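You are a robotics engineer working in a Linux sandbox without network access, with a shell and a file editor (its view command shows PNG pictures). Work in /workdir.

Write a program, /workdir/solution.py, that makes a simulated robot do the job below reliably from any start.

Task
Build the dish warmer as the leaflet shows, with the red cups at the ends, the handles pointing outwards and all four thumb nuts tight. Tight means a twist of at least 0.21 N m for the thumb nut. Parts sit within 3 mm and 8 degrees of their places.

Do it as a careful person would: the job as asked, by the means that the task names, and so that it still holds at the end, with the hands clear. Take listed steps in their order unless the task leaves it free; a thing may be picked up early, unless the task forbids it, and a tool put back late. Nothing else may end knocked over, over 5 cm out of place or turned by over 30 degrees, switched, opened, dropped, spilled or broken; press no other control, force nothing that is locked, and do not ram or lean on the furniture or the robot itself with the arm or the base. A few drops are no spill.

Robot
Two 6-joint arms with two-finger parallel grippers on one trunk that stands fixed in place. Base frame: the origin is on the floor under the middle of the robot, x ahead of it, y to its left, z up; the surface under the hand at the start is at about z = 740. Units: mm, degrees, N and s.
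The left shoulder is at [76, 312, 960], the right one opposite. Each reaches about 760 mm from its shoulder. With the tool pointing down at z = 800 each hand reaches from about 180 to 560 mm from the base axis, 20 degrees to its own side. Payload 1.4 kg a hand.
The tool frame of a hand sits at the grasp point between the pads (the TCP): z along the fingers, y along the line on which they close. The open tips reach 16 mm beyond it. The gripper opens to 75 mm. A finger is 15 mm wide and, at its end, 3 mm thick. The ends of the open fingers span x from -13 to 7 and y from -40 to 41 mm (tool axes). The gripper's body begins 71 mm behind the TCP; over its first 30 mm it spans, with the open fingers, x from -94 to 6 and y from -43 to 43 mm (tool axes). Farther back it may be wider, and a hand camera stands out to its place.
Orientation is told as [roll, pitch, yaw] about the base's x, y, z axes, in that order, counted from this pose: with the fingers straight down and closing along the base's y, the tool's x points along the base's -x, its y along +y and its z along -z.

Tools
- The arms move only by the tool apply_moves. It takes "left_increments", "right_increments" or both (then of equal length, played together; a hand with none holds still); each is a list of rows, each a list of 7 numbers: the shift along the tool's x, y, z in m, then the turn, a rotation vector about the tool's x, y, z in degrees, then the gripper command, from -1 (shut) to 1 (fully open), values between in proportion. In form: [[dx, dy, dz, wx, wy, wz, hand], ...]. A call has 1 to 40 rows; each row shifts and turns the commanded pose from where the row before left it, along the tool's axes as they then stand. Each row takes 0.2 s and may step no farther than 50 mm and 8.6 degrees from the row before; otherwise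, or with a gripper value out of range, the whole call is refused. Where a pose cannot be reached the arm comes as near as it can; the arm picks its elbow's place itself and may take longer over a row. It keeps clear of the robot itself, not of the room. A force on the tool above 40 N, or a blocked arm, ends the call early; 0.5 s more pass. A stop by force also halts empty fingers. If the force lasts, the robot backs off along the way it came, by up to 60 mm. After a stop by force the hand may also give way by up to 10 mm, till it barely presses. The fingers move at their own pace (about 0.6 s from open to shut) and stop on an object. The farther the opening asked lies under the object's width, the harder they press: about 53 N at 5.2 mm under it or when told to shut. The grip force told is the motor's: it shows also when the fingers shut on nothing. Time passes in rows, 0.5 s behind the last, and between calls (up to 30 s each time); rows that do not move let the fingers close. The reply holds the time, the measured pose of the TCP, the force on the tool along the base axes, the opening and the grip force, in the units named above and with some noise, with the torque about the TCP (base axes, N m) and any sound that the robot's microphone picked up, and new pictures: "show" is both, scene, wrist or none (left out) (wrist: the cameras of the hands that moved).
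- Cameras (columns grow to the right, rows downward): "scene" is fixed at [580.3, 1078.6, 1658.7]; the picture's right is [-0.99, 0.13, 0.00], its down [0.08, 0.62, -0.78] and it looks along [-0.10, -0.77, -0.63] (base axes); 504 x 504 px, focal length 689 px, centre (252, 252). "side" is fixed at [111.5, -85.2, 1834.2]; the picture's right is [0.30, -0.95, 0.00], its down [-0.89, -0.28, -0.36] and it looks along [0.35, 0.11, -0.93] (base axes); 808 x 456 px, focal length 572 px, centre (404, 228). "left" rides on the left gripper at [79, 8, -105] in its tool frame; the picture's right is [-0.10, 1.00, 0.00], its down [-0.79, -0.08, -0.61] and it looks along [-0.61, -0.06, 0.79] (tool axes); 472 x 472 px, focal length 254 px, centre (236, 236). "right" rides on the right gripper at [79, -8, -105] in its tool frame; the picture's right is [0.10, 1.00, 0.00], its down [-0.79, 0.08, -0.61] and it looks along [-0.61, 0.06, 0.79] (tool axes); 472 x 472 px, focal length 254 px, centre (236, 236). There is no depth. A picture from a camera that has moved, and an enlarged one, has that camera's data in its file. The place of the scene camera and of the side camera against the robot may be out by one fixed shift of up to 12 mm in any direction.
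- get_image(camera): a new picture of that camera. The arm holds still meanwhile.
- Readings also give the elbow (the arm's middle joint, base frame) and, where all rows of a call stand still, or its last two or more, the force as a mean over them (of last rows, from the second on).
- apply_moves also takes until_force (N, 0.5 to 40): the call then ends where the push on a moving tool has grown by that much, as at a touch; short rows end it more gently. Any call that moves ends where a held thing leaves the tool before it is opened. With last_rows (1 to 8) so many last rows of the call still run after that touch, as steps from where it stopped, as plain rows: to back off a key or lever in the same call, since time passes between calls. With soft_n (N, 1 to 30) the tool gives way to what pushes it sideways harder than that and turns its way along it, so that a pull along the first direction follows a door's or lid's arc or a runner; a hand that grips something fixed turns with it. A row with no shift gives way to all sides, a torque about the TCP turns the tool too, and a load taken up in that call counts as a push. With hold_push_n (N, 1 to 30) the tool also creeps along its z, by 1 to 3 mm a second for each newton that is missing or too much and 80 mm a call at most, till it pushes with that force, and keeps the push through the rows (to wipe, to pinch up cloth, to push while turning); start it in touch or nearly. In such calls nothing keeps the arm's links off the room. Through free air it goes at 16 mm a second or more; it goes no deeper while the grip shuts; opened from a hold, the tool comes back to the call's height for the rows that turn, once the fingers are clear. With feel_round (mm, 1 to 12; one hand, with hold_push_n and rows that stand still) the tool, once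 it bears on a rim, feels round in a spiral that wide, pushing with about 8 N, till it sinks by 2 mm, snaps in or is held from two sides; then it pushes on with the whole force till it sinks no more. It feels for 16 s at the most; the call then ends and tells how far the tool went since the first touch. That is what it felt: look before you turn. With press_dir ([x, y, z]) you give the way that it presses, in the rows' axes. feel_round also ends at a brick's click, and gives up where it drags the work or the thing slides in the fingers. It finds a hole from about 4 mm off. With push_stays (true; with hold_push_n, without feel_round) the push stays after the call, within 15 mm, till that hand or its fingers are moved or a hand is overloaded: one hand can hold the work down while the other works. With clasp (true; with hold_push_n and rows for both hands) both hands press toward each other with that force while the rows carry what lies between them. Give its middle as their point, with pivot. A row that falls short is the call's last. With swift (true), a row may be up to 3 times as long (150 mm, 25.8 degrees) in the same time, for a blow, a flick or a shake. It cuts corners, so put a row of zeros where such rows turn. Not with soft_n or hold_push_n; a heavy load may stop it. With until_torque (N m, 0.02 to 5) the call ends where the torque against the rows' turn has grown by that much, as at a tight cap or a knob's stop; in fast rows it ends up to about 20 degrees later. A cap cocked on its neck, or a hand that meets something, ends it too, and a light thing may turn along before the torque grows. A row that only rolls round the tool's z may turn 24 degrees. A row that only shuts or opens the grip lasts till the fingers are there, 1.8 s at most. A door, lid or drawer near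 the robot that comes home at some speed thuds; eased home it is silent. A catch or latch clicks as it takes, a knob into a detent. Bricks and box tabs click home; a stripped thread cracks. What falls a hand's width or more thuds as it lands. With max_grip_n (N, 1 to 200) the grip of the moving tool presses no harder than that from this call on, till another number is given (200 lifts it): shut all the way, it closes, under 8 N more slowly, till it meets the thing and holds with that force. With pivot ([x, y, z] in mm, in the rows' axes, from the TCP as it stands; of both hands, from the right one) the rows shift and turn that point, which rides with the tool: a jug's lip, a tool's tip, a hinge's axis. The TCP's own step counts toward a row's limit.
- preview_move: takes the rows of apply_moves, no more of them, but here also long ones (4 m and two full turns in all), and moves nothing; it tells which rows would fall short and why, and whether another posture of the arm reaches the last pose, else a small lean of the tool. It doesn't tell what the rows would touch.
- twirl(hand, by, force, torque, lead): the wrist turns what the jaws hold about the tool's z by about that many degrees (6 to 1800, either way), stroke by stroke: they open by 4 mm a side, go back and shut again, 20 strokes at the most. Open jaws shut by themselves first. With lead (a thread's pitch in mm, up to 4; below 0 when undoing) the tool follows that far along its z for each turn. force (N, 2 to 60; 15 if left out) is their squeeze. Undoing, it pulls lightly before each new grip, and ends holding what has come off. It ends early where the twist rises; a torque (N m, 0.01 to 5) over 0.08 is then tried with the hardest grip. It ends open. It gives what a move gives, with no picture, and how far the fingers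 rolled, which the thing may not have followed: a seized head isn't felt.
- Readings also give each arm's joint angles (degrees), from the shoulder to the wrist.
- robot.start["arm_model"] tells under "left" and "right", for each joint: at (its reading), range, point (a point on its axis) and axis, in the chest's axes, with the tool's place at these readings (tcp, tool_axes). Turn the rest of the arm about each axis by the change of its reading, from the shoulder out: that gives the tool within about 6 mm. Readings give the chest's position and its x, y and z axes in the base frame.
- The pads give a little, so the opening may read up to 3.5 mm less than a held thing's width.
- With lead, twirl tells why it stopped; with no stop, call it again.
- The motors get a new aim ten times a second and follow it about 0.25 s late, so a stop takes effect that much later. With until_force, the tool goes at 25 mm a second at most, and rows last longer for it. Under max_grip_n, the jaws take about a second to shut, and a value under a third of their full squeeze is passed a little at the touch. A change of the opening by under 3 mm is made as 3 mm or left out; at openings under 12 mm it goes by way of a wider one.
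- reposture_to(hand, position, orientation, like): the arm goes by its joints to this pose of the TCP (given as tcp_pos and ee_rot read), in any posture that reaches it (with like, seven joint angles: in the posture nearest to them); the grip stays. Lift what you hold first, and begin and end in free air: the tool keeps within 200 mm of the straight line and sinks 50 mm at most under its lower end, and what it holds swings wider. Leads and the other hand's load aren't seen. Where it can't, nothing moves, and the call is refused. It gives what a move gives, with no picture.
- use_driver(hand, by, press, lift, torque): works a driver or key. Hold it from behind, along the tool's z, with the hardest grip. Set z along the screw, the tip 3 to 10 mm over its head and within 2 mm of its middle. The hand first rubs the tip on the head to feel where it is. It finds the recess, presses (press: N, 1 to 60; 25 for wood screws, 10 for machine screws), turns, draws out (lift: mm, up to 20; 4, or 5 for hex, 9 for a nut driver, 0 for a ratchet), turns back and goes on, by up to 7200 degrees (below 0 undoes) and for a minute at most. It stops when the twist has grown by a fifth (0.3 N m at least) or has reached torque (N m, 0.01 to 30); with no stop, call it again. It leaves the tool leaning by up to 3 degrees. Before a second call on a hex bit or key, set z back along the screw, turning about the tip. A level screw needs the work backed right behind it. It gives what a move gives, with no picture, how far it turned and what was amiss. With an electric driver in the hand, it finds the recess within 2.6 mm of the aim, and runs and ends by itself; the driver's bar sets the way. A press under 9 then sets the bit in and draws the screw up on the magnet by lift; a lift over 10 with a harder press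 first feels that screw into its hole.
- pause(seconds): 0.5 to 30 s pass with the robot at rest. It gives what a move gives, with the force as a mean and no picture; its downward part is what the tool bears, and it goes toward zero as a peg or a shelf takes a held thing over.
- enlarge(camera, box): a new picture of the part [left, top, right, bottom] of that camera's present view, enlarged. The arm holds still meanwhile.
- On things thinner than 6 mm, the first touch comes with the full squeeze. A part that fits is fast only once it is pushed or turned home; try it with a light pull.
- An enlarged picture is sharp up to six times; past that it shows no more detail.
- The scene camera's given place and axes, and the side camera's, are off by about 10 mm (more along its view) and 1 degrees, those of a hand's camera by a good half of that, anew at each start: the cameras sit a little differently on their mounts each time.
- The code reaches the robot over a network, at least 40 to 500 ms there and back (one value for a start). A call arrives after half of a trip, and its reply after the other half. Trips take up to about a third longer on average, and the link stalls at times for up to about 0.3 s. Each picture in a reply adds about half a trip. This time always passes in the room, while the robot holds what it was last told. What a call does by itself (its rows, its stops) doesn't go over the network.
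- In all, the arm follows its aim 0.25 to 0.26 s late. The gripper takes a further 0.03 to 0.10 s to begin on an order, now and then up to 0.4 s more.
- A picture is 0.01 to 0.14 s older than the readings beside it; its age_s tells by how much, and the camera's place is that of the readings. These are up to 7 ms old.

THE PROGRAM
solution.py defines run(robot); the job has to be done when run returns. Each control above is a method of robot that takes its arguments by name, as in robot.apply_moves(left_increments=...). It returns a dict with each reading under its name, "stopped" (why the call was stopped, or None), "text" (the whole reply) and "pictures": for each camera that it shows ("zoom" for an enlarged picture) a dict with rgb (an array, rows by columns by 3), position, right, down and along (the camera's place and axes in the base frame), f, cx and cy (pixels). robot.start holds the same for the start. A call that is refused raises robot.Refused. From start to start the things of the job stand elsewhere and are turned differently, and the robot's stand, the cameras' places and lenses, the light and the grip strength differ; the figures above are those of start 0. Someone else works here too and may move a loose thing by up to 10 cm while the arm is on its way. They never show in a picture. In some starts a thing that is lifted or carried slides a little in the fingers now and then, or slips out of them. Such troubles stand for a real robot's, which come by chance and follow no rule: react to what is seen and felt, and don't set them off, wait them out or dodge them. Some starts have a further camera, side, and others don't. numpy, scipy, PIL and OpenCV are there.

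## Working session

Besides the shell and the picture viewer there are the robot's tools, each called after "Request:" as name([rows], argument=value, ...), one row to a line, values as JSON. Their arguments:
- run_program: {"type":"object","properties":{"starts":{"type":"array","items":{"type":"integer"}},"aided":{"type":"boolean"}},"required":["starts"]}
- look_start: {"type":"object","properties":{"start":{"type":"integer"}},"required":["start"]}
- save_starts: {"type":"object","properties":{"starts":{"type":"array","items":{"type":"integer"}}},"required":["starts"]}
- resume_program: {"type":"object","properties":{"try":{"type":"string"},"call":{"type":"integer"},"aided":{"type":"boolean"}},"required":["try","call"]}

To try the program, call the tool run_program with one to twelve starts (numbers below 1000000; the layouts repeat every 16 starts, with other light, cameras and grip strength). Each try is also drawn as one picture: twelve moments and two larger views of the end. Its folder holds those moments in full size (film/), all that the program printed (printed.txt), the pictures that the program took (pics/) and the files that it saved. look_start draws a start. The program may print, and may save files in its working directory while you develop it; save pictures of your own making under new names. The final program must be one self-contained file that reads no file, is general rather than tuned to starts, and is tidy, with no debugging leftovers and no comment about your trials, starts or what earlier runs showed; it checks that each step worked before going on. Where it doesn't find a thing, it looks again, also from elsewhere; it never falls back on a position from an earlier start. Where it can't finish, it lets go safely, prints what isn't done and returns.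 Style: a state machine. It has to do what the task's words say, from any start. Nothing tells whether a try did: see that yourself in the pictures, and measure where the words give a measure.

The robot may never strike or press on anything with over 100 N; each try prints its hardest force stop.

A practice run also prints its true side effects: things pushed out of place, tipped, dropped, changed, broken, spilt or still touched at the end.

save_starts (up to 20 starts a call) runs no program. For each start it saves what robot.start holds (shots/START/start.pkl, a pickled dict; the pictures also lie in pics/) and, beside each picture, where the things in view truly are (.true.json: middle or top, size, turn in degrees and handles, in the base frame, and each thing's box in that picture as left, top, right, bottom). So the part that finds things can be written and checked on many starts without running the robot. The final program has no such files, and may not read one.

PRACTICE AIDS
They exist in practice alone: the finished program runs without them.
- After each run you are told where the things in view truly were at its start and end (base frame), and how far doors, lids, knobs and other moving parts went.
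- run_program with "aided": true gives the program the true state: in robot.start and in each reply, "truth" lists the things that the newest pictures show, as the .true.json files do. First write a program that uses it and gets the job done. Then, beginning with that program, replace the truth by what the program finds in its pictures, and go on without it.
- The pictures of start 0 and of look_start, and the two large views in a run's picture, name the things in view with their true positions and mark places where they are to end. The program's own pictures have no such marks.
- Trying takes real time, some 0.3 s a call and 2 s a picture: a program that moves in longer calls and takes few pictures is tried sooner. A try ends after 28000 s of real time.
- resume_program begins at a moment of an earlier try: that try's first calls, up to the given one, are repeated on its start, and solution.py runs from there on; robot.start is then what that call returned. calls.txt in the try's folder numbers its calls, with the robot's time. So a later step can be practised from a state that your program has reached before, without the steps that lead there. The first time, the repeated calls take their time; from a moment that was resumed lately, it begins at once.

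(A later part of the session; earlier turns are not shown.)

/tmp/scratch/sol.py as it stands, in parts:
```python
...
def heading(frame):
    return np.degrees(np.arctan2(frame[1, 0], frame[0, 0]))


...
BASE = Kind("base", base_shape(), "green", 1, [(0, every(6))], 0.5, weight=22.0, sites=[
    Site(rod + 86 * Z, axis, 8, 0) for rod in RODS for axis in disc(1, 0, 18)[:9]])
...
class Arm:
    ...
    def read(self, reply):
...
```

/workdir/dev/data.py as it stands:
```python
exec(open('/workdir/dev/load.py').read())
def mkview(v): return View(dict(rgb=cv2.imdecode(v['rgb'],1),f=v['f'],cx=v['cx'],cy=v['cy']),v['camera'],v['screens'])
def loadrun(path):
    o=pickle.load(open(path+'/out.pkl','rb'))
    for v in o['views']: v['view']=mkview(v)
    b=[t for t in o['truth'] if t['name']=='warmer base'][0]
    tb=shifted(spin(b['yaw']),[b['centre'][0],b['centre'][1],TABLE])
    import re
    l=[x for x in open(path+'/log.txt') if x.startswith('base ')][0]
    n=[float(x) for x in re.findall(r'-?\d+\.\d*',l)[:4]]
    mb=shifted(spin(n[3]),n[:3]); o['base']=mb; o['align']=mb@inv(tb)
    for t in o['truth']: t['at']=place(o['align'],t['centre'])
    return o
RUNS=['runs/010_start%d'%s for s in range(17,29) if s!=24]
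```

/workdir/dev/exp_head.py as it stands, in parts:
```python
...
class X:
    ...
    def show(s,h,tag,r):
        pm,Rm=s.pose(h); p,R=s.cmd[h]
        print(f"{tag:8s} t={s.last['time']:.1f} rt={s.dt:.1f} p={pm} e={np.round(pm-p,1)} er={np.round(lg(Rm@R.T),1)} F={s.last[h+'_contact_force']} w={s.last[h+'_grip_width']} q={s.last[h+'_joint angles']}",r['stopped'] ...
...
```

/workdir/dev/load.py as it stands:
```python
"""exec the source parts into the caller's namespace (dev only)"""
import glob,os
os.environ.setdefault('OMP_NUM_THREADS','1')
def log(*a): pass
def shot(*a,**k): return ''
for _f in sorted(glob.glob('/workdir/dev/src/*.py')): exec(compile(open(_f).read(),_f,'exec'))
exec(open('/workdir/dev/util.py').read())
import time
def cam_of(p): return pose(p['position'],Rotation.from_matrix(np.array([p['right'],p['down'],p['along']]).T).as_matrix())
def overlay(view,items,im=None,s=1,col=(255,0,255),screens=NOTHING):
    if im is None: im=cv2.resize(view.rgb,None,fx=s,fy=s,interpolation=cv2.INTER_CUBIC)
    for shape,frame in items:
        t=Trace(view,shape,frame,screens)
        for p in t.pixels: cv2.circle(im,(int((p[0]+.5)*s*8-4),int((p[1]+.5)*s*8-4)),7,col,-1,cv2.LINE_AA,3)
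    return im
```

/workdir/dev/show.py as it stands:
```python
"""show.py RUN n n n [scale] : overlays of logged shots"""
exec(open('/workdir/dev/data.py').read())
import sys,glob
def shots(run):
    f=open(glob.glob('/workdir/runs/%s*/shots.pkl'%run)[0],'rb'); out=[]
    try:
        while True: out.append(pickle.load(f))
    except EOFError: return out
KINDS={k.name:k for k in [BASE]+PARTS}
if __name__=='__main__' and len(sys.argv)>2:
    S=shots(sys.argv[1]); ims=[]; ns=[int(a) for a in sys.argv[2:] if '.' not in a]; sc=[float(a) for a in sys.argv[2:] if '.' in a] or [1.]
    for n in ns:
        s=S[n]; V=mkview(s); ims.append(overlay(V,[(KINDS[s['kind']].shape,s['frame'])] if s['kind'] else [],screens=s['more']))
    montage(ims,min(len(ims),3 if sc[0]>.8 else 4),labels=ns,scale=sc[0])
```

```bash
cd /workdir; sed -n 300,452p dev/src/70_job.py
```

```text
        self.plan = plan
        return State.PICK

    def next_seat(self, part):
        self.loose.remove(part)
        self.filled.append(self.todo.pop(0))
        self.setbacks = self.relays = 0
        for arm in self.arms:
            arm.mishaps = []
        return State.CHOOSE

    def lose(self, thing):
        self.lost = thing
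        if thing in self.loose:
            self.loose.remove(thing)

    # ---- taking things

    def inspect(self, arm, thing, tool):
        """The thing as the hand's camera sees it, from where it waits to go down to the tool pose."""
        seen = replace(thing, doubt=ROUGH * (0.3 if thing.kind.weight else 1))
        view = self.rig.look(arm, thing.skin if thing.kind.round else tool[None, :3, 3],
                             30 if thing.kind.round else 130)
        found = seen.track(view, self.screens(thing), CREEP, MOVED, least=0.6)
        seen.frame = levelled(seen)
        if not (found and close(tool, seen.frame @ inv(thing.frame) @ tool, 14, 12)):
            self.lose(thing)
            raise Setback(f"the {thing.kind.name} is not where it was")
        return seen

    def take(self, thing, tools, width):
        """Brings the open hands down round a thing and shuts them on it."""
        grasps = {arm: inv(thing.frame) @ tool for arm, tool in tools.items()}
        for second, (arm, tool) in enumerate(tools.items()):
            self.rig.anchor(arm)
            arm.jaws = min(width + SPARE, 75)
            if second:
                self.go(arm, arm.joints_for(backed_off(tool)))
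            else:
                self.travel(arm, backed_off(tool))
        seen = {arm: self.inspect(arm, thing, tool) for arm, tool in tools.items()}
        tools = {arm: seen[arm].frame @ grasps[arm] for arm in tools}
        self.rig.glide({arm: shifted(tool, np.outer([22, 10], Z)) for arm, tool in tools.items()})
        self.lost = thing
        if not self.rig.home_in(tools):
            raise Setback(f"the fingers do not get down round the {thing.kind.name}")
        self.rig.jaws(dict.fromkeys(tools, 0))
        log('    gripped', [arm.opening for arm in tools], width)  #dev
        if any(not -5 < arm.opening - width < 3 for arm in tools):
            raise Setback(f"the fingers have missed the {thing.kind.name}")
        for arm in tools:
            arm.load = replace(seen[arm], doubt=spread(2, 1.5, *[3 if len(tools) == 1 else 1] * 2))
            arm.burden = thing.kind.weight / len(tools)
        self.lost, self.origin = None, thing.frame
        if thing in self.loose:
            self.loose.remove(thing)

    def holders(self):
        return [arm for arm in self.arms if arm.load]

    def carry(self, route, pace=14.0, free=False):
        """Takes the held thing through these poses."""
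        self.rig.glide({arm: route @ inv(arm.load.frame) @ arm.tool for arm in self.holders()}, pace, free)

    def let_go(self, rise):
        """Opens the hands that hold something and takes them up and away."""
        arms = self.holders()
        for arm in arms:
            arm.load, arm.burden = None, 0.0
        self.rig.jaws({arm: min(arm.opening + LOOSE + 2, 75) for arm in arms}, relax=True)
        self.rig.glide({arm: [shifted(arm.tool, 10 * Z), shifted(arm.tool, rise * Z)] for arm in arms})

    def lift(self, arm, free=True):
        """Draws what the hand holds straight up, off any peg or rod that it may be on."""
        rise = 22.0
        rods = place(self.base.frame, RODS + np.clip(arm.load.frame[2, 3] - TABLE, 0, ROD_TOP) * Z)
        if clearance(rods, 0, arm.load.solids, 1, -np.inf).min() < 0:
            rise = max(rise, TABLE + ROD_TOP + 10 - arm.load.skin[:, 2].min())
        way = [shifted(arm.tool, rise * Z), shifted(backed_off(arm.tool), (rise - 22) * Z)]
        self.rig.glide({arm: way}, free=free)

    def see_load(self, arm, view=None):
        view = view or self.rig.look(arm, arm.load.skin, 12)
        if not arm.load.track(view, self.screens(), SLIP, SLID):
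            raise Setback(f"the {arm.load.kind.name} cannot be made out in the hand")
        log('    in hand', *(lambda g: (g[:3, 3], g[:3, 2]))(inv(arm.tool) @ arm.load.frame))  #dev

    def pick(self):
        plan = self.plan
        self.take(plan.thing, {plan.arm: plan.pick}, plan.width)
        self.lift(plan.arm)
        self.see_load(plan.arm)
        return State.FIT if plan.rest is None else State.SET_DOWN

    def set_down(self):
        arm, thing = self.plan.arm, self.plan.arm.load
        self.travel(arm, shifted(self.plan.put, 25 * Z))
        seen = thing.track(self.rig.look(arm, thing.skin, 15), self.screens(), SLIP, SLID)
        self.carry(shifted(thing.kind.nearest(self.plan.rest, thing.frame), np.outer([8, -3], Z)), 5)
        self.let_go(45)
        thing.frame = thing.kind.righted(thing.frame)
        self.settle(thing)
        self.loose.append(thing)
        self.relays += 1
        if not seen:
            self.lose(thing)
        if self.relays > PATIENCE:
            raise Setback(f"the {thing.kind.name} gets no nearer to its seat")
        return State.CHOOSE

    # ---- moving the base and the grid with both hands

    def haul(self, thing, goals):
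        plans = [plan_shift(self.arms, thing, goals, self.solids(thing))]
        if thing.kind is GRID and plans[0][0] > TOO_RISKY:
            plans += [plan_shift([arm], thing, goals, self.solids(thing)) for arm in self.arms]
        risk, grasps, route = min(plans, key=lambda plan: plan[0] + TOO_RISKY * (plan is not plans[0]))
        if not np.isfinite(risk):
            self.lose(thing)
            raise Setback(f"the {thing.kind.name} cannot be moved")
        log('  haul', thing.kind.name, len(grasps), risk, route[-1][:3, 3], heading(route[-1]), 'height', route[0][2, 3] - thing.frame[2, 3])  #dev
        if DEV.get('dry'): thing.frame = route[-1]; return  #dev
        self.take(thing, {arm: thing.frame @ grasp for arm, grasp in grasps.items()}, thing.kind.sites[0].width)
        motions = route @ inv(thing.frame)
        starts = {arm: arm.tool for arm in grasps}
        for part in (motions[:1], motions[:1], motions[1:-1], shifted(motions[-1:], -3 * Z)):
            self.rig.glide({arm: part @ start for arm, start in starts.items()}, 8, free=False)
        thing.frame = route[-1]
        if thing is not self.base:
            self.loose.append(thing)
        self.let_go(60)
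        for arm in grasps:
            self.rig.anchor(arm)
        seen = replace(thing, doubt=ROUGH)
        if seen.track(self.rig.look(next(iter(grasps))), self.screens(thing), CREEP, MOVED, least=0.65):
            thing.frame = seen.frame
            self.settle(thing)
        else:
            self.lose(thing)

    def shift(self):
        """Brings the base to where both hands can work on it, once that place is clear."""
        goals = [(shifted(spin(turn), [x, y, TABLE]), abs(x - 350) / 400 + abs(y) / 300)
                 for turn in (-90, 90) for x in range(330, 371, 10) for y in range(-40, 41, 10)]
        parts = [thing for thing in self.loose if thing.kind in PARTS and not thing.kind.weight]
        rooms = np.array([[clearance(part.skin, 0, BASE.shape.solids_at(frame), 30, -np.inf).min()
                           for part in parts] for frame, _ in goals])
        best = (np.maximum(ELBOW_ROOM - rooms, 0).sum(1) / 20 + [cost for _, cost in goals]).argmin()
        if rooms[best].min(initial=np.inf) < ELBOW_ROOM - 5:
            part = parts[rooms[best].argmin()]
            taken = hull(corners((260, -210, TABLE), (430, 210, TABLE + PLATE)))
            return self.start(plan_aside(self.arms, part, self.solids(part), taken[None]))
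        self.haul(self.base, goals)
```

```bash
cd /workdir; cat runs/040_start119/log.txt | grep -v " miss " | cut -c1-220 | head -50; python3 dev/show.py 040_start119 0 1 2
```

```text
== CALIBRATE call 0 t 0 cpu 0.33
fingers 0.92 [ 1.53 -1.44 -0.25]
fingers 0.96 [ 1.66 -1.36 -0.59]
fingers 0.96 [ 0.55 -9.16 -8.7 ]
fingers 0.95 [ 0.54 -9.16 -8.72]
find base [(np.float64(0.38), np.float64(0.92)), (np.float64(0.35), np.float64(0.96)), (np.float64(0.39), np.float64(0.89)), (np.float64(0.57), np.float64(0.83)), (np.float64(0.33), np.float64(0.85)), (np.float64(0.32), 
find base [(np.float64(0.56), np.float64(0.74)), (np.float64(0.51), np.float64(0.73)), (np.float64(0.23), np.float64(0.73)), (np.float64(0.42), np.float64(0.83)), (np.float64(0.51), np.float64(0.74)), (np.float64(0.58), 
find base [(np.float64(0.31), np.float64(0.61)), (np.float64(0.3), np.float64(0.77)), (np.float64(0.32), np.float64(0.55)), (np.float64(0.35), np.float64(0.58)), (np.float64(0.33), np.float64(0.72)), (np.float64(0.29), n
SETBACK the base was not found
== RECOVER call 18 t 27.90 cpu 4.08
== CALIBRATE call 20 t 31.40 cpu 4.09
fingers 0.89 [ 1.73 -1.43 -0.58]
fingers 0.96 [ 1.79 -1.35 -0.82]
fingers 0.95 [ 0.58 -9.18 -8.74]
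fingers 0.93 [ 0.59 -9.14 -8.77]
find base [(np.float64(0.35), np.float64(0.93)), (np.float64(0.33), np.float64(0.95)), (np.float64(0.58), np.float64(0.83)), (np.float64(0.37), np.float64(0.9)), (np.float64(0.32), np.float64(0.85)), (np.float64(0.32), n
find base [(np.float64(0.57), np.float64(0.73)), (np.float64(0.47), np.float64(0.74)), (np.float64(0.43), np.float64(0.85)), (np.float64(0.36), np.float64(0.82)), (np.float64(0.5), np.float64(0.73)), (np.float64(0.56), n
find base [(np.float64(0.3), np.float64(0.63)), (np.float64(0.34), np.float64(0.66)), (np.float64(0.31), np.float64(0.79)), (np.float64(0.29), np.float64(0.77)), (np.float64(0.32), np.float64(0.66)), (np.float64(0.3), np
SETBACK the base was not found
== RECOVER call 38 t 60.00 cpu 7.88
== CALIBRATE call 40 t 63.60 cpu 7.88
fingers 0.90 [ 1.39 -1.45 -0.04]
fingers 0.96 [ 1.7  -1.36 -0.65]
fingers 0.93 [ 0.67 -9.18 -8.88]
fingers 0.95 [ 0.74 -9.15 -8.98]
find base [(np.float64(0.37), np.float64(0.9)), (np.float64(0.38), np.float64(0.89)), (np.float64(0.34), np.float64(0.96)), (np.float64(0.41), np.float64(0.84)), (np.float64(0.34), np.float64(0.84)), (np.float64(0.38), n
find base [(np.float64(0.54), np.float64(0.74)), (np.float64(0.2), np.float64(0.73)), (np.float64(0.47), np.float64(0.75)), (np.float64(0.43), np.float64(0.84)), (np.float64(0.5), np.float64(0.73)), (np.float64(0.18), np
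find base [(np.float64(0.3), np.float64(0.73)), (np.float64(0.27), np.float64(0.76)), (np.float64(0.32), np.float64(0.79)), (np.float64(0.33), np.float64(0.6)), (np.float64(0.34), np.float64(0.62)), (np.float64(0.3), np.
SETBACK the base was not found
== RECOVER call 58 t 91.70 cpu 12.30
== CALIBRATE call 60 t 95.80 cpu 12.31
fingers 0.89 [ 1.52 -1.47 -0.18]
fingers 0.95 [ 1.72 -1.35 -0.7 ]
fingers 0.94 [ 0.62 -9.18 -8.8 ]
fingers 0.95 [ 0.68 -9.16 -8.91]
find base [(np.float64(0.34), np.float64(0.97)), (np.float64(0.37), np.float64(0.89)), (np.float64(0.38), np.float64(0.89)), (np.float64(0.57), np.float64(0.82)), (np.float64(0.32), np.float64(0.85)), (np.float64(0.34), 
find base [(np.float64(0.57), np.float64(0.73)), (np.float64(0.5), np.float64(0.73)), (np.float64(0.25), np.float64(0.73)), (np.float64(0.42), np.float64(0.82)), (np.float64(0.51), np.float64(0.74)), (np.float64(0.56), n
find base [(np.float64(0.3), np.float64(0.64)), (np.float64(0.3), np.float64(0.76)), (np.float64(0.33), np.float64(0.61)), (np.float64(0.29), np.float64(0.77)), (np.float64(0.32), np.float64(0.61)), (np.float64(0.31), np
SETBACK the base was not found
== RECOVER call 78 t 125.00 cpu 17.10
== CALIBRATE call 80 t 128.90 cpu 17.10
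fingers 0.89 [ 1.64 -1.43 -0.45]
fingers 0.95 [ 2.05 -1.32 -1.27]
fingers 0.93 [ 0.54 -9.17 -8.67]
fingers 0.94 [ 0.57 -9.16 -8.71]
find base [(np.float64(0.34), np.float64(0.91)), (np.float64(0.38), np.float64(0.89)), (np.float64(0.4), np.float64(0.83)), (np.float64(0.57), np.float64(0.82)), (np.float64(0.32), np.float64(0.84)), (np.float64(0.36), n
find base [(np.float64(0.56), np.float64(0.73)), (np.float64(0.23), np.float64(0.73)), (np.float64(0.45), np.float64(0.74)), (np.float64(0.45), np.float64(0.83)), (np.float64(0.51), np.float64(0.73)), (np.float64(0.18), 
find base [(np.float64(0.32), np.float64(0.58)), (np.float64(0.31), np.float64(0.65)), (np.float64(0.32), np.float64(0.9)), (np.float64(0.37), np.float64(0.63)), (np.float64(0.32), np.float64(0.57)), (np.float64(0.33), n
SETBACK the base was not found
== RECOVER call 98 t 157.90 cpu 21.72
```

View /tmp/v.png

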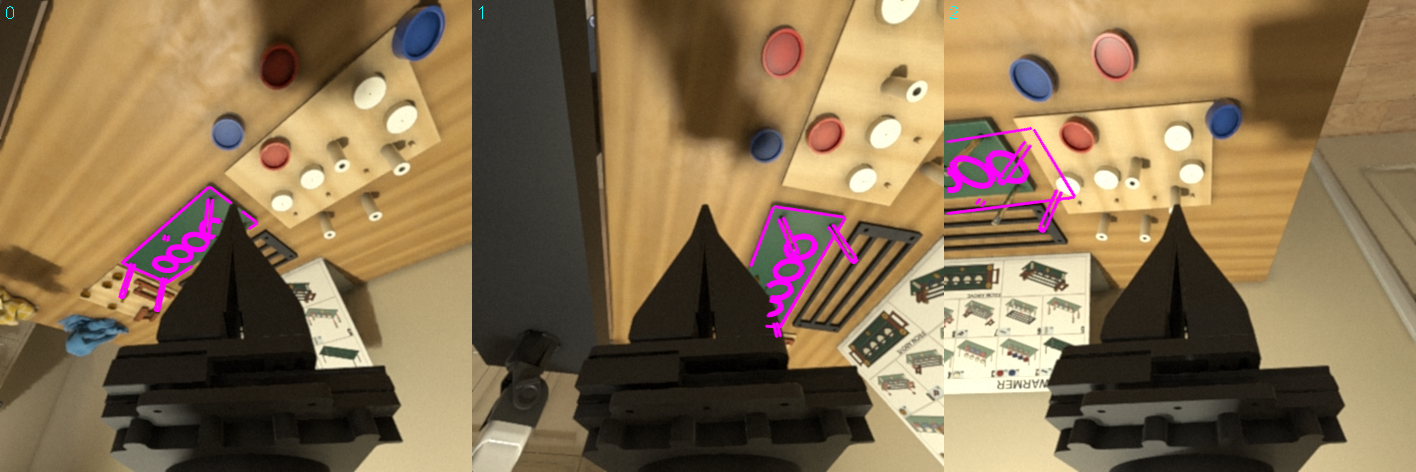

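```bash
cd /workdir; cat dev/src/30_view.py dev/src/35_find.py
```

```text
# ---------------------------------------------------------------- fitting shapes to pictures

RANDOM = np.random.default_rng(0)

# The range of each colour in log(red / green), log(blue / green) and log(green).
COLOURS = {
    "red": ((0.42, -0.52, 0), (3, 0.2, 6)),
    "blue": ((-0.9, -0.05, 0), (0.12, 3, 6)),
    "green": ((-0.9, -0.6, 0), (0.0, -0.12, 6)),
    "white": ((-0.12, -0.31, 4.6), (0.16, 0.1, 6)),
    "black": ((-0.05, -0.36, 0), (0.26, 0.1, 4.75)),
    "brass": ((-0.1, -5, 0), (0.8, -0.82, 6)),
    "brown": ((0.46, -0.8, 0), (0.9, -0.3, 6)),
    "pale": ((0.03, -0.52, 4.4), (0.29, -0.25, 6)),
}


class View:
    """A picture, the pose of its camera and the solids known to block its sight."""

    def __init__(self, picture, camera, screens=NOTHING):
        self.rgb = np.ascontiguousarray(picture["rgb"], np.uint8)
        self.size = np.array(self.rgb.shape[1::-1])
        self.f, self.centre = picture["f"], np.array([picture["cx"], picture["cy"]]) - 0.5
        self.camera, self.screens = camera, screens
        self.suggestions, self._fields = {}, {}

    @cached_property
    def tone(self):
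        return cv2.GaussianBlur(16 * np.sqrt(self.rgb.astype(np.float32) + 4), (0, 0), 0.8)

    @cached_property
    def halved(self):
        cx, cy = (self.centre + 0.5) / 2
        small = cv2.resize(self.rgb, None, fx=0.5, fy=0.5, interpolation=cv2.INTER_AREA)
        return View(dict(rgb=small, f=self.f / 2, cx=cx, cy=cy), self.camera, self.screens)

    @cached_property
    def hues(self):
        logs = np.log(cv2.GaussianBlur(self.rgb, (0, 0), 0.8).astype(np.float32) + 4)
        return cv2.transform(logs, np.array([[1.0, -1, 0], [0, -1, 1], [0, 1, 0]]))

    def coloured(self, colour):
        return cv2.inRange(self.hues, *COLOURS[colour])

    @property
    def eye(self):
        return self.camera[:3, 3]

    def project(self, points):
        local = (points - self.eye) @ self.camera[:3, :3]
        return self.centre + self.f * local[..., :2] / np.maximum(local[..., 2:], 1)

    def ray(self, pixels):
        local = np.insert((pixels - self.centre) / self.f, 2, 1.0, axis=-1)
        return local @ self.camera[:3, :3].T

    def on_level(self, pixels, z):
        ray = self.ray(pixels)
        return self.eye + ray * (z - self.eye[2]) / np.minimum(ray[..., 2:], -1e-3)

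    def inside(self, pixels, margin=3):
        return ((pixels >= margin) & (pixels < self.size - margin)).all(-1)

    def field(self, blur):
        """The direction of the sharp edges near each pixel, as a doubled angle."""
        if not self._fields:
            gx, gy = (cv2.Sobel(self.tone, -1, k, 1 - k) / 8 for k in (1, 0))
            xx, xy, yy = (np.einsum("ijk,ijk->ij", a, b) for a, b in ((gx, gx), (gx, gy), (gy, gy)))
            strength = np.sqrt(xx + yy)
            sharp = np.maximum(strength - cv2.GaussianBlur(strength, (0, 0), 2.5), 0)
            scale = sharp ** 2 / (sharp ** 2 + 1.5 ** 2) / (xx + yy + 1e-3)
            self._fields[0] = np.dstack([(xx - yy) * scale, 2 * xy * scale])
        if blur not in self._fields:
            self._fields[blur] = cv2.GaussianBlur(self._fields[0], (0, 0), blur) * max(1, blur / 1.3)
        return self._fields[blur]


def sample(image, pixels):
    return cv2.remap(image, np.ascontiguousarray(pixels, np.float32), None, cv2.INTER_LINEAR)


class Trace:
    """The edges of a shape where a view should show them, and how they move with its pose."""

    def __init__(self, view, shape, frame, screens=NOTHING, most=None):
        points, tangents, bright, weight = shape.outline(frame, view.eye)
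        keep = np.flatnonzero((weight > 0) & view.inside(view.project(points)))
        framed = weight[keep].sum() / max(weight.sum(), 1)
        if most and len(keep) > most:
            keep = keep[np.linspace(0, len(keep) - 1, most).astype(int)]
        if len(shape.solids) > 1:
            keep = keep[~hidden(points[keep], view.eye, shape.solids_at(frame), 1.3)]
        bare = max(len(keep), 1)
        keep = keep[~hidden(points[keep], view.eye, np.concatenate([view.screens, screens]))]
        self.seen = framed * len(keep) / bare
        self.view, self.keep, self.points, self.weight = view, keep, points[keep], weight[keep]
        self.pixels = view.project(self.points)
        axes = view.camera[:3, :3].T
        depth = (self.points - view.eye) @ axes[2]
        slant = (self.pixels - view.centre) / view.f
        shift = (axes[:2] - slant[..., None] * axes[2]) * (view.f / depth)[:, None, None]
        lever = (self.points - frame[:3, 3])[:, None]
        self.motion = np.concatenate([shift, np.cross(lever, shift) * RAD], -1)
        self.along = unit(np.einsum("nij,nj->ni", shift, tangents[keep]))
        self.normal = self.along[:, ::-1] * [1, -1]
        self.across = np.einsum("ni,nij->nj", self.normal, self.motion)
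        self.shading = np.sign(np.einsum("nj,nj->n", self.across[:, :3], bright[keep]))
        nx, ny = self.normal.T
        self.doubled = np.c_[nx * nx - ny * ny, 2 * nx * ny] * self.weight[:, None]

    def match(self, steps, blur):
        """How well the picture's edges agree with the trace after each of the steps."""
        moved = self.pixels + (steps @ self.motion.reshape(-1, 6).T).reshape(len(steps), -1, 2)
        found = sample(self.view.field(blur), moved)
        return found.reshape(len(steps), -1) @ self.doubled.ravel() / self.weight.sum()

    def peaks(self, reach):
        """Offsets along the normals, and strengths, of the edges within reach of the trace."""
        offsets = np.arange(-reach - 1, reach + 1.1, 0.5)
        line = self.pixels[:, None] + offsets[:, None] * self.normal[:, None]
        tone = sum(sample(self.view.tone, line + k * self.along[:, None]) for k in (-1.5, 0, 1.5))
        slope = (tone[:, 2:] - tone[:, :-2]) / 3
        size = np.linalg.norm(slope, axis=2)
        before, here, after = size[:, :-2], size[:, 1:-1], size[:, 2:]
        peak = (here >= before) & (here > after)
        peak &= slope[:, 1:-1].sum(2) * self.shading[:, None] >= 0
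        fine = 0.25 * (before - after) / np.minimum(before - 2 * here + after, -1e-6)
        strength = peak * here ** 2 / (here ** 2 + 4.0 ** 2)
        return offsets[2:-2] + fine.clip(-0.25, 0.25), strength


@dataclass
class Fit:
    frame: np.ndarray
    information: np.ndarray    # what the pictures alone tell about the pose
    support: float             # share of the visible edges that were found
    seen: float                # share of the edges that were visible
    evidence: float = 0.0      # how many edge points were found
    vagueness: float = 0.0     # by what share the thing's size may be out

    @property
    def merit(self):
        return self.support * min(1, 0.5 + self.seen)


def search(view, shape, frame, doubt, screens):
    """Tries many poses within the doubt, ever closer round the best ones."""
    trace = Trace(view, shape, frame, screens, most=130)
    if len(trace.keep) < 8:
        return frame
    root = np.linalg.cholesky(doubt)
    stretch = trace.across @ root
    sizes, ways = np.linalg.eigh(stretch.T @ stretch / len(stretch))
    sizes, ways = np.sqrt(np.maximum(sizes, 1e-6)), root @ ways
    blurs = [b for b in (8, 5, 3, 2, 1.3) if b <= max(2, sizes.max() / 2)]
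    count = int(np.clip(30 * np.prod(np.maximum(1, sizes / blurs[0])), 400, 4000))
    tries = RANDOM.normal(size=(count, 6)) * 1.2 * (sizes > 0.5)
    for blur in blurs:
        for _ in range(2):
            score = trace.match(tries @ ways.T, blur) - 0.004 * np.sum(tries ** 2, 1)
            best = tries[np.argsort(-score)[:25]]
            shake = RANDOM.normal(size=(250, 6)) * np.minimum(0.7 * blur / sizes, 0.5)
            tries = np.vstack([best, np.repeat(best, 10, 0) + shake * (sizes > 0.5)])
    return nudged(frame, ways @ best[0])


def fit(view, shape, guess, doubt, screens, frame):
    """Draws a shape from a start near the guess onto the edges of a view."""
    prior = np.linalg.inv(doubt)
    for reach, widths in ((6, (2.5, 1.8, 1.3, 1.0)), (3, (1.0, 0.8, 0.7, 0.7))):
        trace = Trace(view, shape, frame, screens, most=900)
        if len(trace.keep) < 6:
            return Fit(guess, np.zeros((6, 6)), 0.0, 0.0)
        play = shape.tolerance * view.f / np.median(np.linalg.norm(trace.points - view.eye, axis=1))
        offsets, strength = trace.peaks(reach + round(2 * play))
        step, pull = np.zeros(6), gap(frame, guess)
        for width in np.hypot(widths, play):
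            miss = offsets - (trace.across @ step)[:, None]
            share = strength * np.exp(-0.5 * (miss / width) ** 2)
            total = share.sum(1)
            trust = trace.weight * total / (total + 0.15) / (1 + width ** 2)
            target = (share * miss).sum(1) / (total + 1e-9)
            information = trace.across.T @ (trace.across * trust[:, None])
            step += np.linalg.solve(information + prior,
                                    trace.across.T @ (trust * target) + prior @ (pull - step))
        frame = nudged(frame, step)
    found = (strength * np.exp(-0.5 * miss ** 2 / (1.1 ** 2 + play ** 2))).max(1)
    evidence = found @ trace.weight
    return Fit(frame, information, evidence / trace.weight.sum(), trace.seen, evidence,
               0.15 / np.linalg.norm(np.ptp(trace.points, axis=0) + 1))


def best_fit(view, shape, guess, doubt, screens=NOTHING, searches=2):
    """The best of a fit that starts at the guess and of some that search round it first."""
    starts = [guess] + [search(view, shape, guess, doubt, screens) for _ in range(searches)]
    if searches and view.f > 2 * np.linalg.norm(guess[:3, 3] - view.eye):
        starts.append(best_fit(view.halved, shape, guess, doubt, screens, searches).frame)
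    fits = [fit(view, shape, guess, doubt, screens, start) for start in starts]
    return max(fits, key=lambda fitted: fitted.merit)


def about(eye, frame, slack):
    """The doubt about where a camera sees a thing, from the doubt about the camera's pose."""
    lever = np.eye(6)
    lever[:3, 3:] = np.cross(np.eye(3), frame[:3, 3] - eye).T * RAD
    return lever @ slack @ lever.T


def blur_of(fitted, eye, slack):
    """The doubt left by a fit: that of its edges, of the camera's pose and of the thing's size."""
    sight = np.r_[fitted.frame[:3, 3] - eye, 0, 0, 0] * fitted.vagueness
    return (2 * np.linalg.inv(fitted.information + 1e-4 * np.eye(6))
            + about(eye, fitted.frame, slack) + np.outer(sight, sight))


# ---------------------------------------------------------------- finding things

SLACK = spread(0.7, 0.7, 0.2, 0.2)    # how well the pose of a calibrated camera is known
EXACT = spread(0.1, 0.1, 0.02, 0.02)

LEAFLET = hull(corners((750, -330, 0), (900, 330, 1000)))    # the room that it may take up


def lit_patches(shape, frame):
    """The patches of a shape that face the lamps, and their normals."""
    normals = shape.patches[1] @ frame[:3, :3].T
    return place(frame, shape.patches[0])[normals[:, 2] > 0.6], normals[normals[:, 2] > 0.6]


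@dataclass(eq=False)
class Thing:
    kind: Kind
    frame: np.ndarray
    doubt: np.ndarray = None
    merit: float = 0.0

    @property
    def solids(self):
        return self.kind.shape.solids_at(self.frame)

    @property
    def skin(self):
        return place(self.frame, self.kind.shape.skin)

    def move(self, motion):
        turn = np.kron(np.eye(2), motion[:3, :3])
        self.frame, self.doubt = motion @ self.frame, turn @ self.doubt @ turn.T

    def fitted(self, view, screens, searches, more=0.0):
        doubt = self.doubt + about(view.eye, self.frame, SLACK) + more
        return best_fit(view, self.kind.shape, self.frame, doubt, screens, searches)

    def sighted(self, view, screens, searches):
        """Fits the thing in a view; the support is cut down where the colour is wrong."""
        fitted = self.fitted(view, screens, searches)
        points, normals = lit_patches(self.kind.shape, fitted.frame)
        points = points[(np.sum(normals * unit(view.eye - points), 1) > 0.2)
                        & view.inside(view.project(points))]
        points = points[::len(points) // 60 + 1]
        points = points[~hidden(points, view.eye, np.concatenate([view.screens, screens]))]
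        if self.kind.weight:
            points = points[~hidden(points, view.eye, self.kind.shape.solids_at(fitted.frame), 1.3)]
        if len(points) > 5:
            share = sample(view.coloured(self.kind.colour), view.project(points)[None]).mean() / 255
            fitted.support *= min(1, 0.5 + share)
        return fitted

    def update(self, frame, blur):
        gain = self.doubt @ np.linalg.inv(self.doubt + blur)
        self.frame = nudged(self.frame, gain @ gap(self.frame, frame))
        self.doubt = self.doubt - gain @ self.doubt

    def weigh(self, views, screens=NOTHING):
        """Refines the pose in all the views that show it, and notes how well they bear it out."""
        sums = np.array([0.2, 0.5])
        for view in views:
            if view.inside(view.project(self.skin)).any():
                fitted = self.sighted(view, screens, searches=1)
                if fitted.seen > 0.3:
                    sums += fitted.seen ** 2 * np.array([fitted.support, 1])
                    if fitted.support > 0.5:
                        self.update(fitted.frame, blur_of(fitted, view.eye, SLACK))
        self.merit = sums[0] / sums[1]

    def track(self, view, screens, drift, jump, least=0.48):
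        """Follows the thing into a new view; it has drifted a little, or else it has jumped."""
        self.doubt = self.doubt + drift
        fitted = self.fitted(view, screens, 2)
        for more in (jump * spread(1, 1, 0, 0), jump):
            if fitted.support < 0.78:
                wider = self.fitted(view, screens, 3, more)
                if wider.merit > fitted.merit + 0.03 and wider.evidence > fitted.evidence:
                    fitted = wider
        log('    track', self.kind.name, 'sup %.2f seen %.2f ev %.0f' % (fitted.support, fitted.seen, fitted.evidence), gap(self.frame, fitted.frame), shot(view, self.kind, fitted.frame, screens))  #dev
        if fitted.support < least or fitted.evidence < 15:
            return False
        step, blur = gap(self.frame, fitted.frame), blur_of(fitted, view.eye, EXACT)
        if step @ np.linalg.solve(self.doubt + blur, step) > 20:
            self.doubt = self.doubt + jump
        self.update(fitted.frame, blur)
        self.merit = fitted.support
        return True

    def overlaps(self, other):
        """Whether the two would have to go through one another."""
        if np.linalg.norm(gap(self.frame, other.frame)[:3]) > 250:
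            return False
        if (self.kind in BOARDS) != (other.kind in BOARDS):
            return False
        return any((clearance(place(a.frame, a.kind.shape.core), 0, b.solids, 0, -np.inf) < -2.5).any()
                   for a, b in ((self, other), (other, self)))


def solids_of(things):
    return np.concatenate([NOTHING] + [thing.solids for thing in things])


def scan(view, kind, level=0.0):
    """Resting poses at which the colours and edges of a view suggest a thing, the best first."""
    shape, found = kind.shape, []
    size = np.ptp(shape.skin, axis=0).max()
    stride = 2 if size < 100 else 3 if size < 200 else 4
    mask = cv2.erode(view.coloured(kind.colour), np.ones((2, 2)))
    rows, columns = np.nonzero(cv2.dilate(mask, np.ones((stride ** 2 + 1,) * 2))[::stride, ::stride])
    pixels = np.c_[columns, rows] * stride
    for rest in shifted(np.array(list(kind.resting())), level * Z):
        tops = lit_patches(shape, rest)[0]
        mark = tops.mean(0) if kind in BOARDS else min(tops, key=lambda p: np.hypot(p[0], p[1]))
        spots = view.on_level(pixels, mark[2] + (4 if size < 200 else 0)) - mark
        spots = spots[(spots[:, 0] > 130) & (spots[:, 0] < 790) & (abs(spots[:, 1]) < 680)]
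        cells = (spots[:, :2] // max(70, size / 2)) @ [1, 1000]
        for steps in (spots[cells == key] for key in np.unique(cells)):
            middle = steps.mean(0)
            trace = Trace(view, shape, shifted(rest, middle), most=70 if size < 200 else 120)
            if trace.seen > 0.25 and len(trace.keep) > 10:
                score = trace.match(np.c_[steps - middle, 0 * steps], stride) * min(1, 0.5 + trace.seen)
                for _ in range(2):
                    best = score.argmax()
                    found.append((score[best], shifted(rest, steps[best])))
                    score[np.linalg.norm(steps - steps[best], axis=1) < 25] = -1
    chosen = []
    for score, frame in sorted(found, key=lambda item: -item[0])[:300]:
        near = [other for other in chosen if np.linalg.norm(frame[:3, 3] - other[:3, 3]) < 22]
        if score > 0.12 and len(near) < 3 and all(
                np.linalg.norm(gap(frame, other)[3:]) > 20 for other in near):
            chosen.append(frame)
    return chosen[:8 + 2 * kind.count]


def suggestions(view, kind, level):
    """The things of a kind that one view seems to show at about this height over the table."""
    if (kind, level) not in view.suggestions:
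        view.suggestions[kind, level] = things = []
        for frame in scan(view, kind, level):
            thing = Thing(kind, frame, spread(4, 4, kind.lean, 5))
            fitted = thing.sighted(view, NOTHING, 0)
            if fitted.support > 0.52 and fitted.seen > 0.3:
                thing.update(fitted.frame, blur_of(fitted, view.eye, SLACK))
                things.append(replace(thing, merit=fitted.merit))
    return [replace(thing) for thing in view.suggestions[kind, level]]


def compatible(things, known):
    """The things of the greatest merit that can all be there together, the surest first."""
    clash = lru_cache(maxsize=None)(Thing.overlaps)

    def admitted(order):
        found = []
        for thing in order:
            fellows = sum(other.kind is thing.kind for other in [*known, *found])
            if fellows < thing.kind.count and not any(clash(thing, other) for other in found):
                found.append(thing)
        return found

    ranked, best = sorted(things, key=lambda thing: -thing.merit), []
    for thing in ranked:
        best = max(best, admitted([thing, *best, *ranked]),
                   key=lambda found: sum(one.merit - 0.5 for one in found))
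    return sorted(best, key=lambda thing: -thing.merit)


def identify(views, kinds, known, levels=(0.0,)):
    """The things of these kinds that the views show besides the known ones."""
    candidates = [thing for case in itertools.product(views, kinds, levels) for thing in suggestions(*case)]
    weighed, screens = [], solids_of(thing for thing in known if thing.kind not in BOARDS)
    for thing in sorted(candidates, key=lambda thing: -thing.merit):
        twins = [other for other in weighed if other.kind is thing.kind and other.overlaps(thing)]
        printed = thing.kind.round and (LEAFLET @ thing.frame[:, 3]).max() < 20
        if len(twins) < 3 and not printed and not any(thing.overlaps(other) for other in known):
            thing.weigh(views, screens)
            weighed.append(thing)
    return compatible([thing for thing in weighed if thing.merit > 0.52], known)
```

```bash
cd /workdir; cat > /tmp/t1.py <<'E'
import sys; sys.argv=['x']
exec(open('/workdir/dev/show.py').read())
S=shots('040_start119')
ims=[]
for n,box in ((0,(100,170,280,350)),(1,(240,180,420,360))):
    s=S[n]; V=mkview(s); im=cv2.imdecode(s['rgb'],1)
    ov=overlay(V,[(BASE.shape,s['frame'])],screens=s['more'])
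    print(ov.shape, s['frame'][:3,3], heading(s['frame']))
    c=im[box[1]:box[3],box[0]:box[2],::-1]
    ims.append(cv2.resize(c,None,fx=4,fy=4,interpolation=cv2.INTER_CUBIC))
cv2.imwrite('/tmp/v.png',np.hstack(ims))
E
python3 /tmp/t1.py; cat dev/data.py; grep -n "base" runs/040_start119/text.txt | head -5; ls runs/040_start119
```

```text
(472, 472, 3) [ 506.56 -161.33  747.28] -90.34585650898732
(472, 472, 3) [ 499.3  -167.22  753.3 ] -90.52093083042342
exec(open('/workdir/dev/load.py').read())
def mkview(v): return View(dict(rgb=cv2.imdecode(v['rgb'],1),f=v['f'],cx=v['cx'],cy=v['cy']),v['camera'],v['screens'])
def loadrun(path):
    o=pickle.load(open(path+'/out.pkl','rb'))
    for v in o['views']: v['view']=mkview(v)
    b=[t for t in o['truth'] if t['name']=='warmer base'][0]
    tb=shifted(spin(b['yaw']),[b['centre'][0],b['centre'][1],TABLE])
    import re
    l=[x for x in open(path+'/log.txt') if x.startswith('base ')][0]
    n=[float(x) for x in re.findall(r'-?\d+\.\d*',l)[:4]]
    mb=shifted(spin(n[3]),n[:3]); o['base']=mb; o['align']=mb@inv(tb)
    for t in o['truth']: t['at']=place(o['align'],t['centre'])
    return o
RUNS=['runs/010_start%d'%s for s in range(17,29) if s!=24]
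calls.txt
film
film.png
log.txt
moves.pkl
pics
printed.txt
shots.pkl
solution.py
text.txt
```

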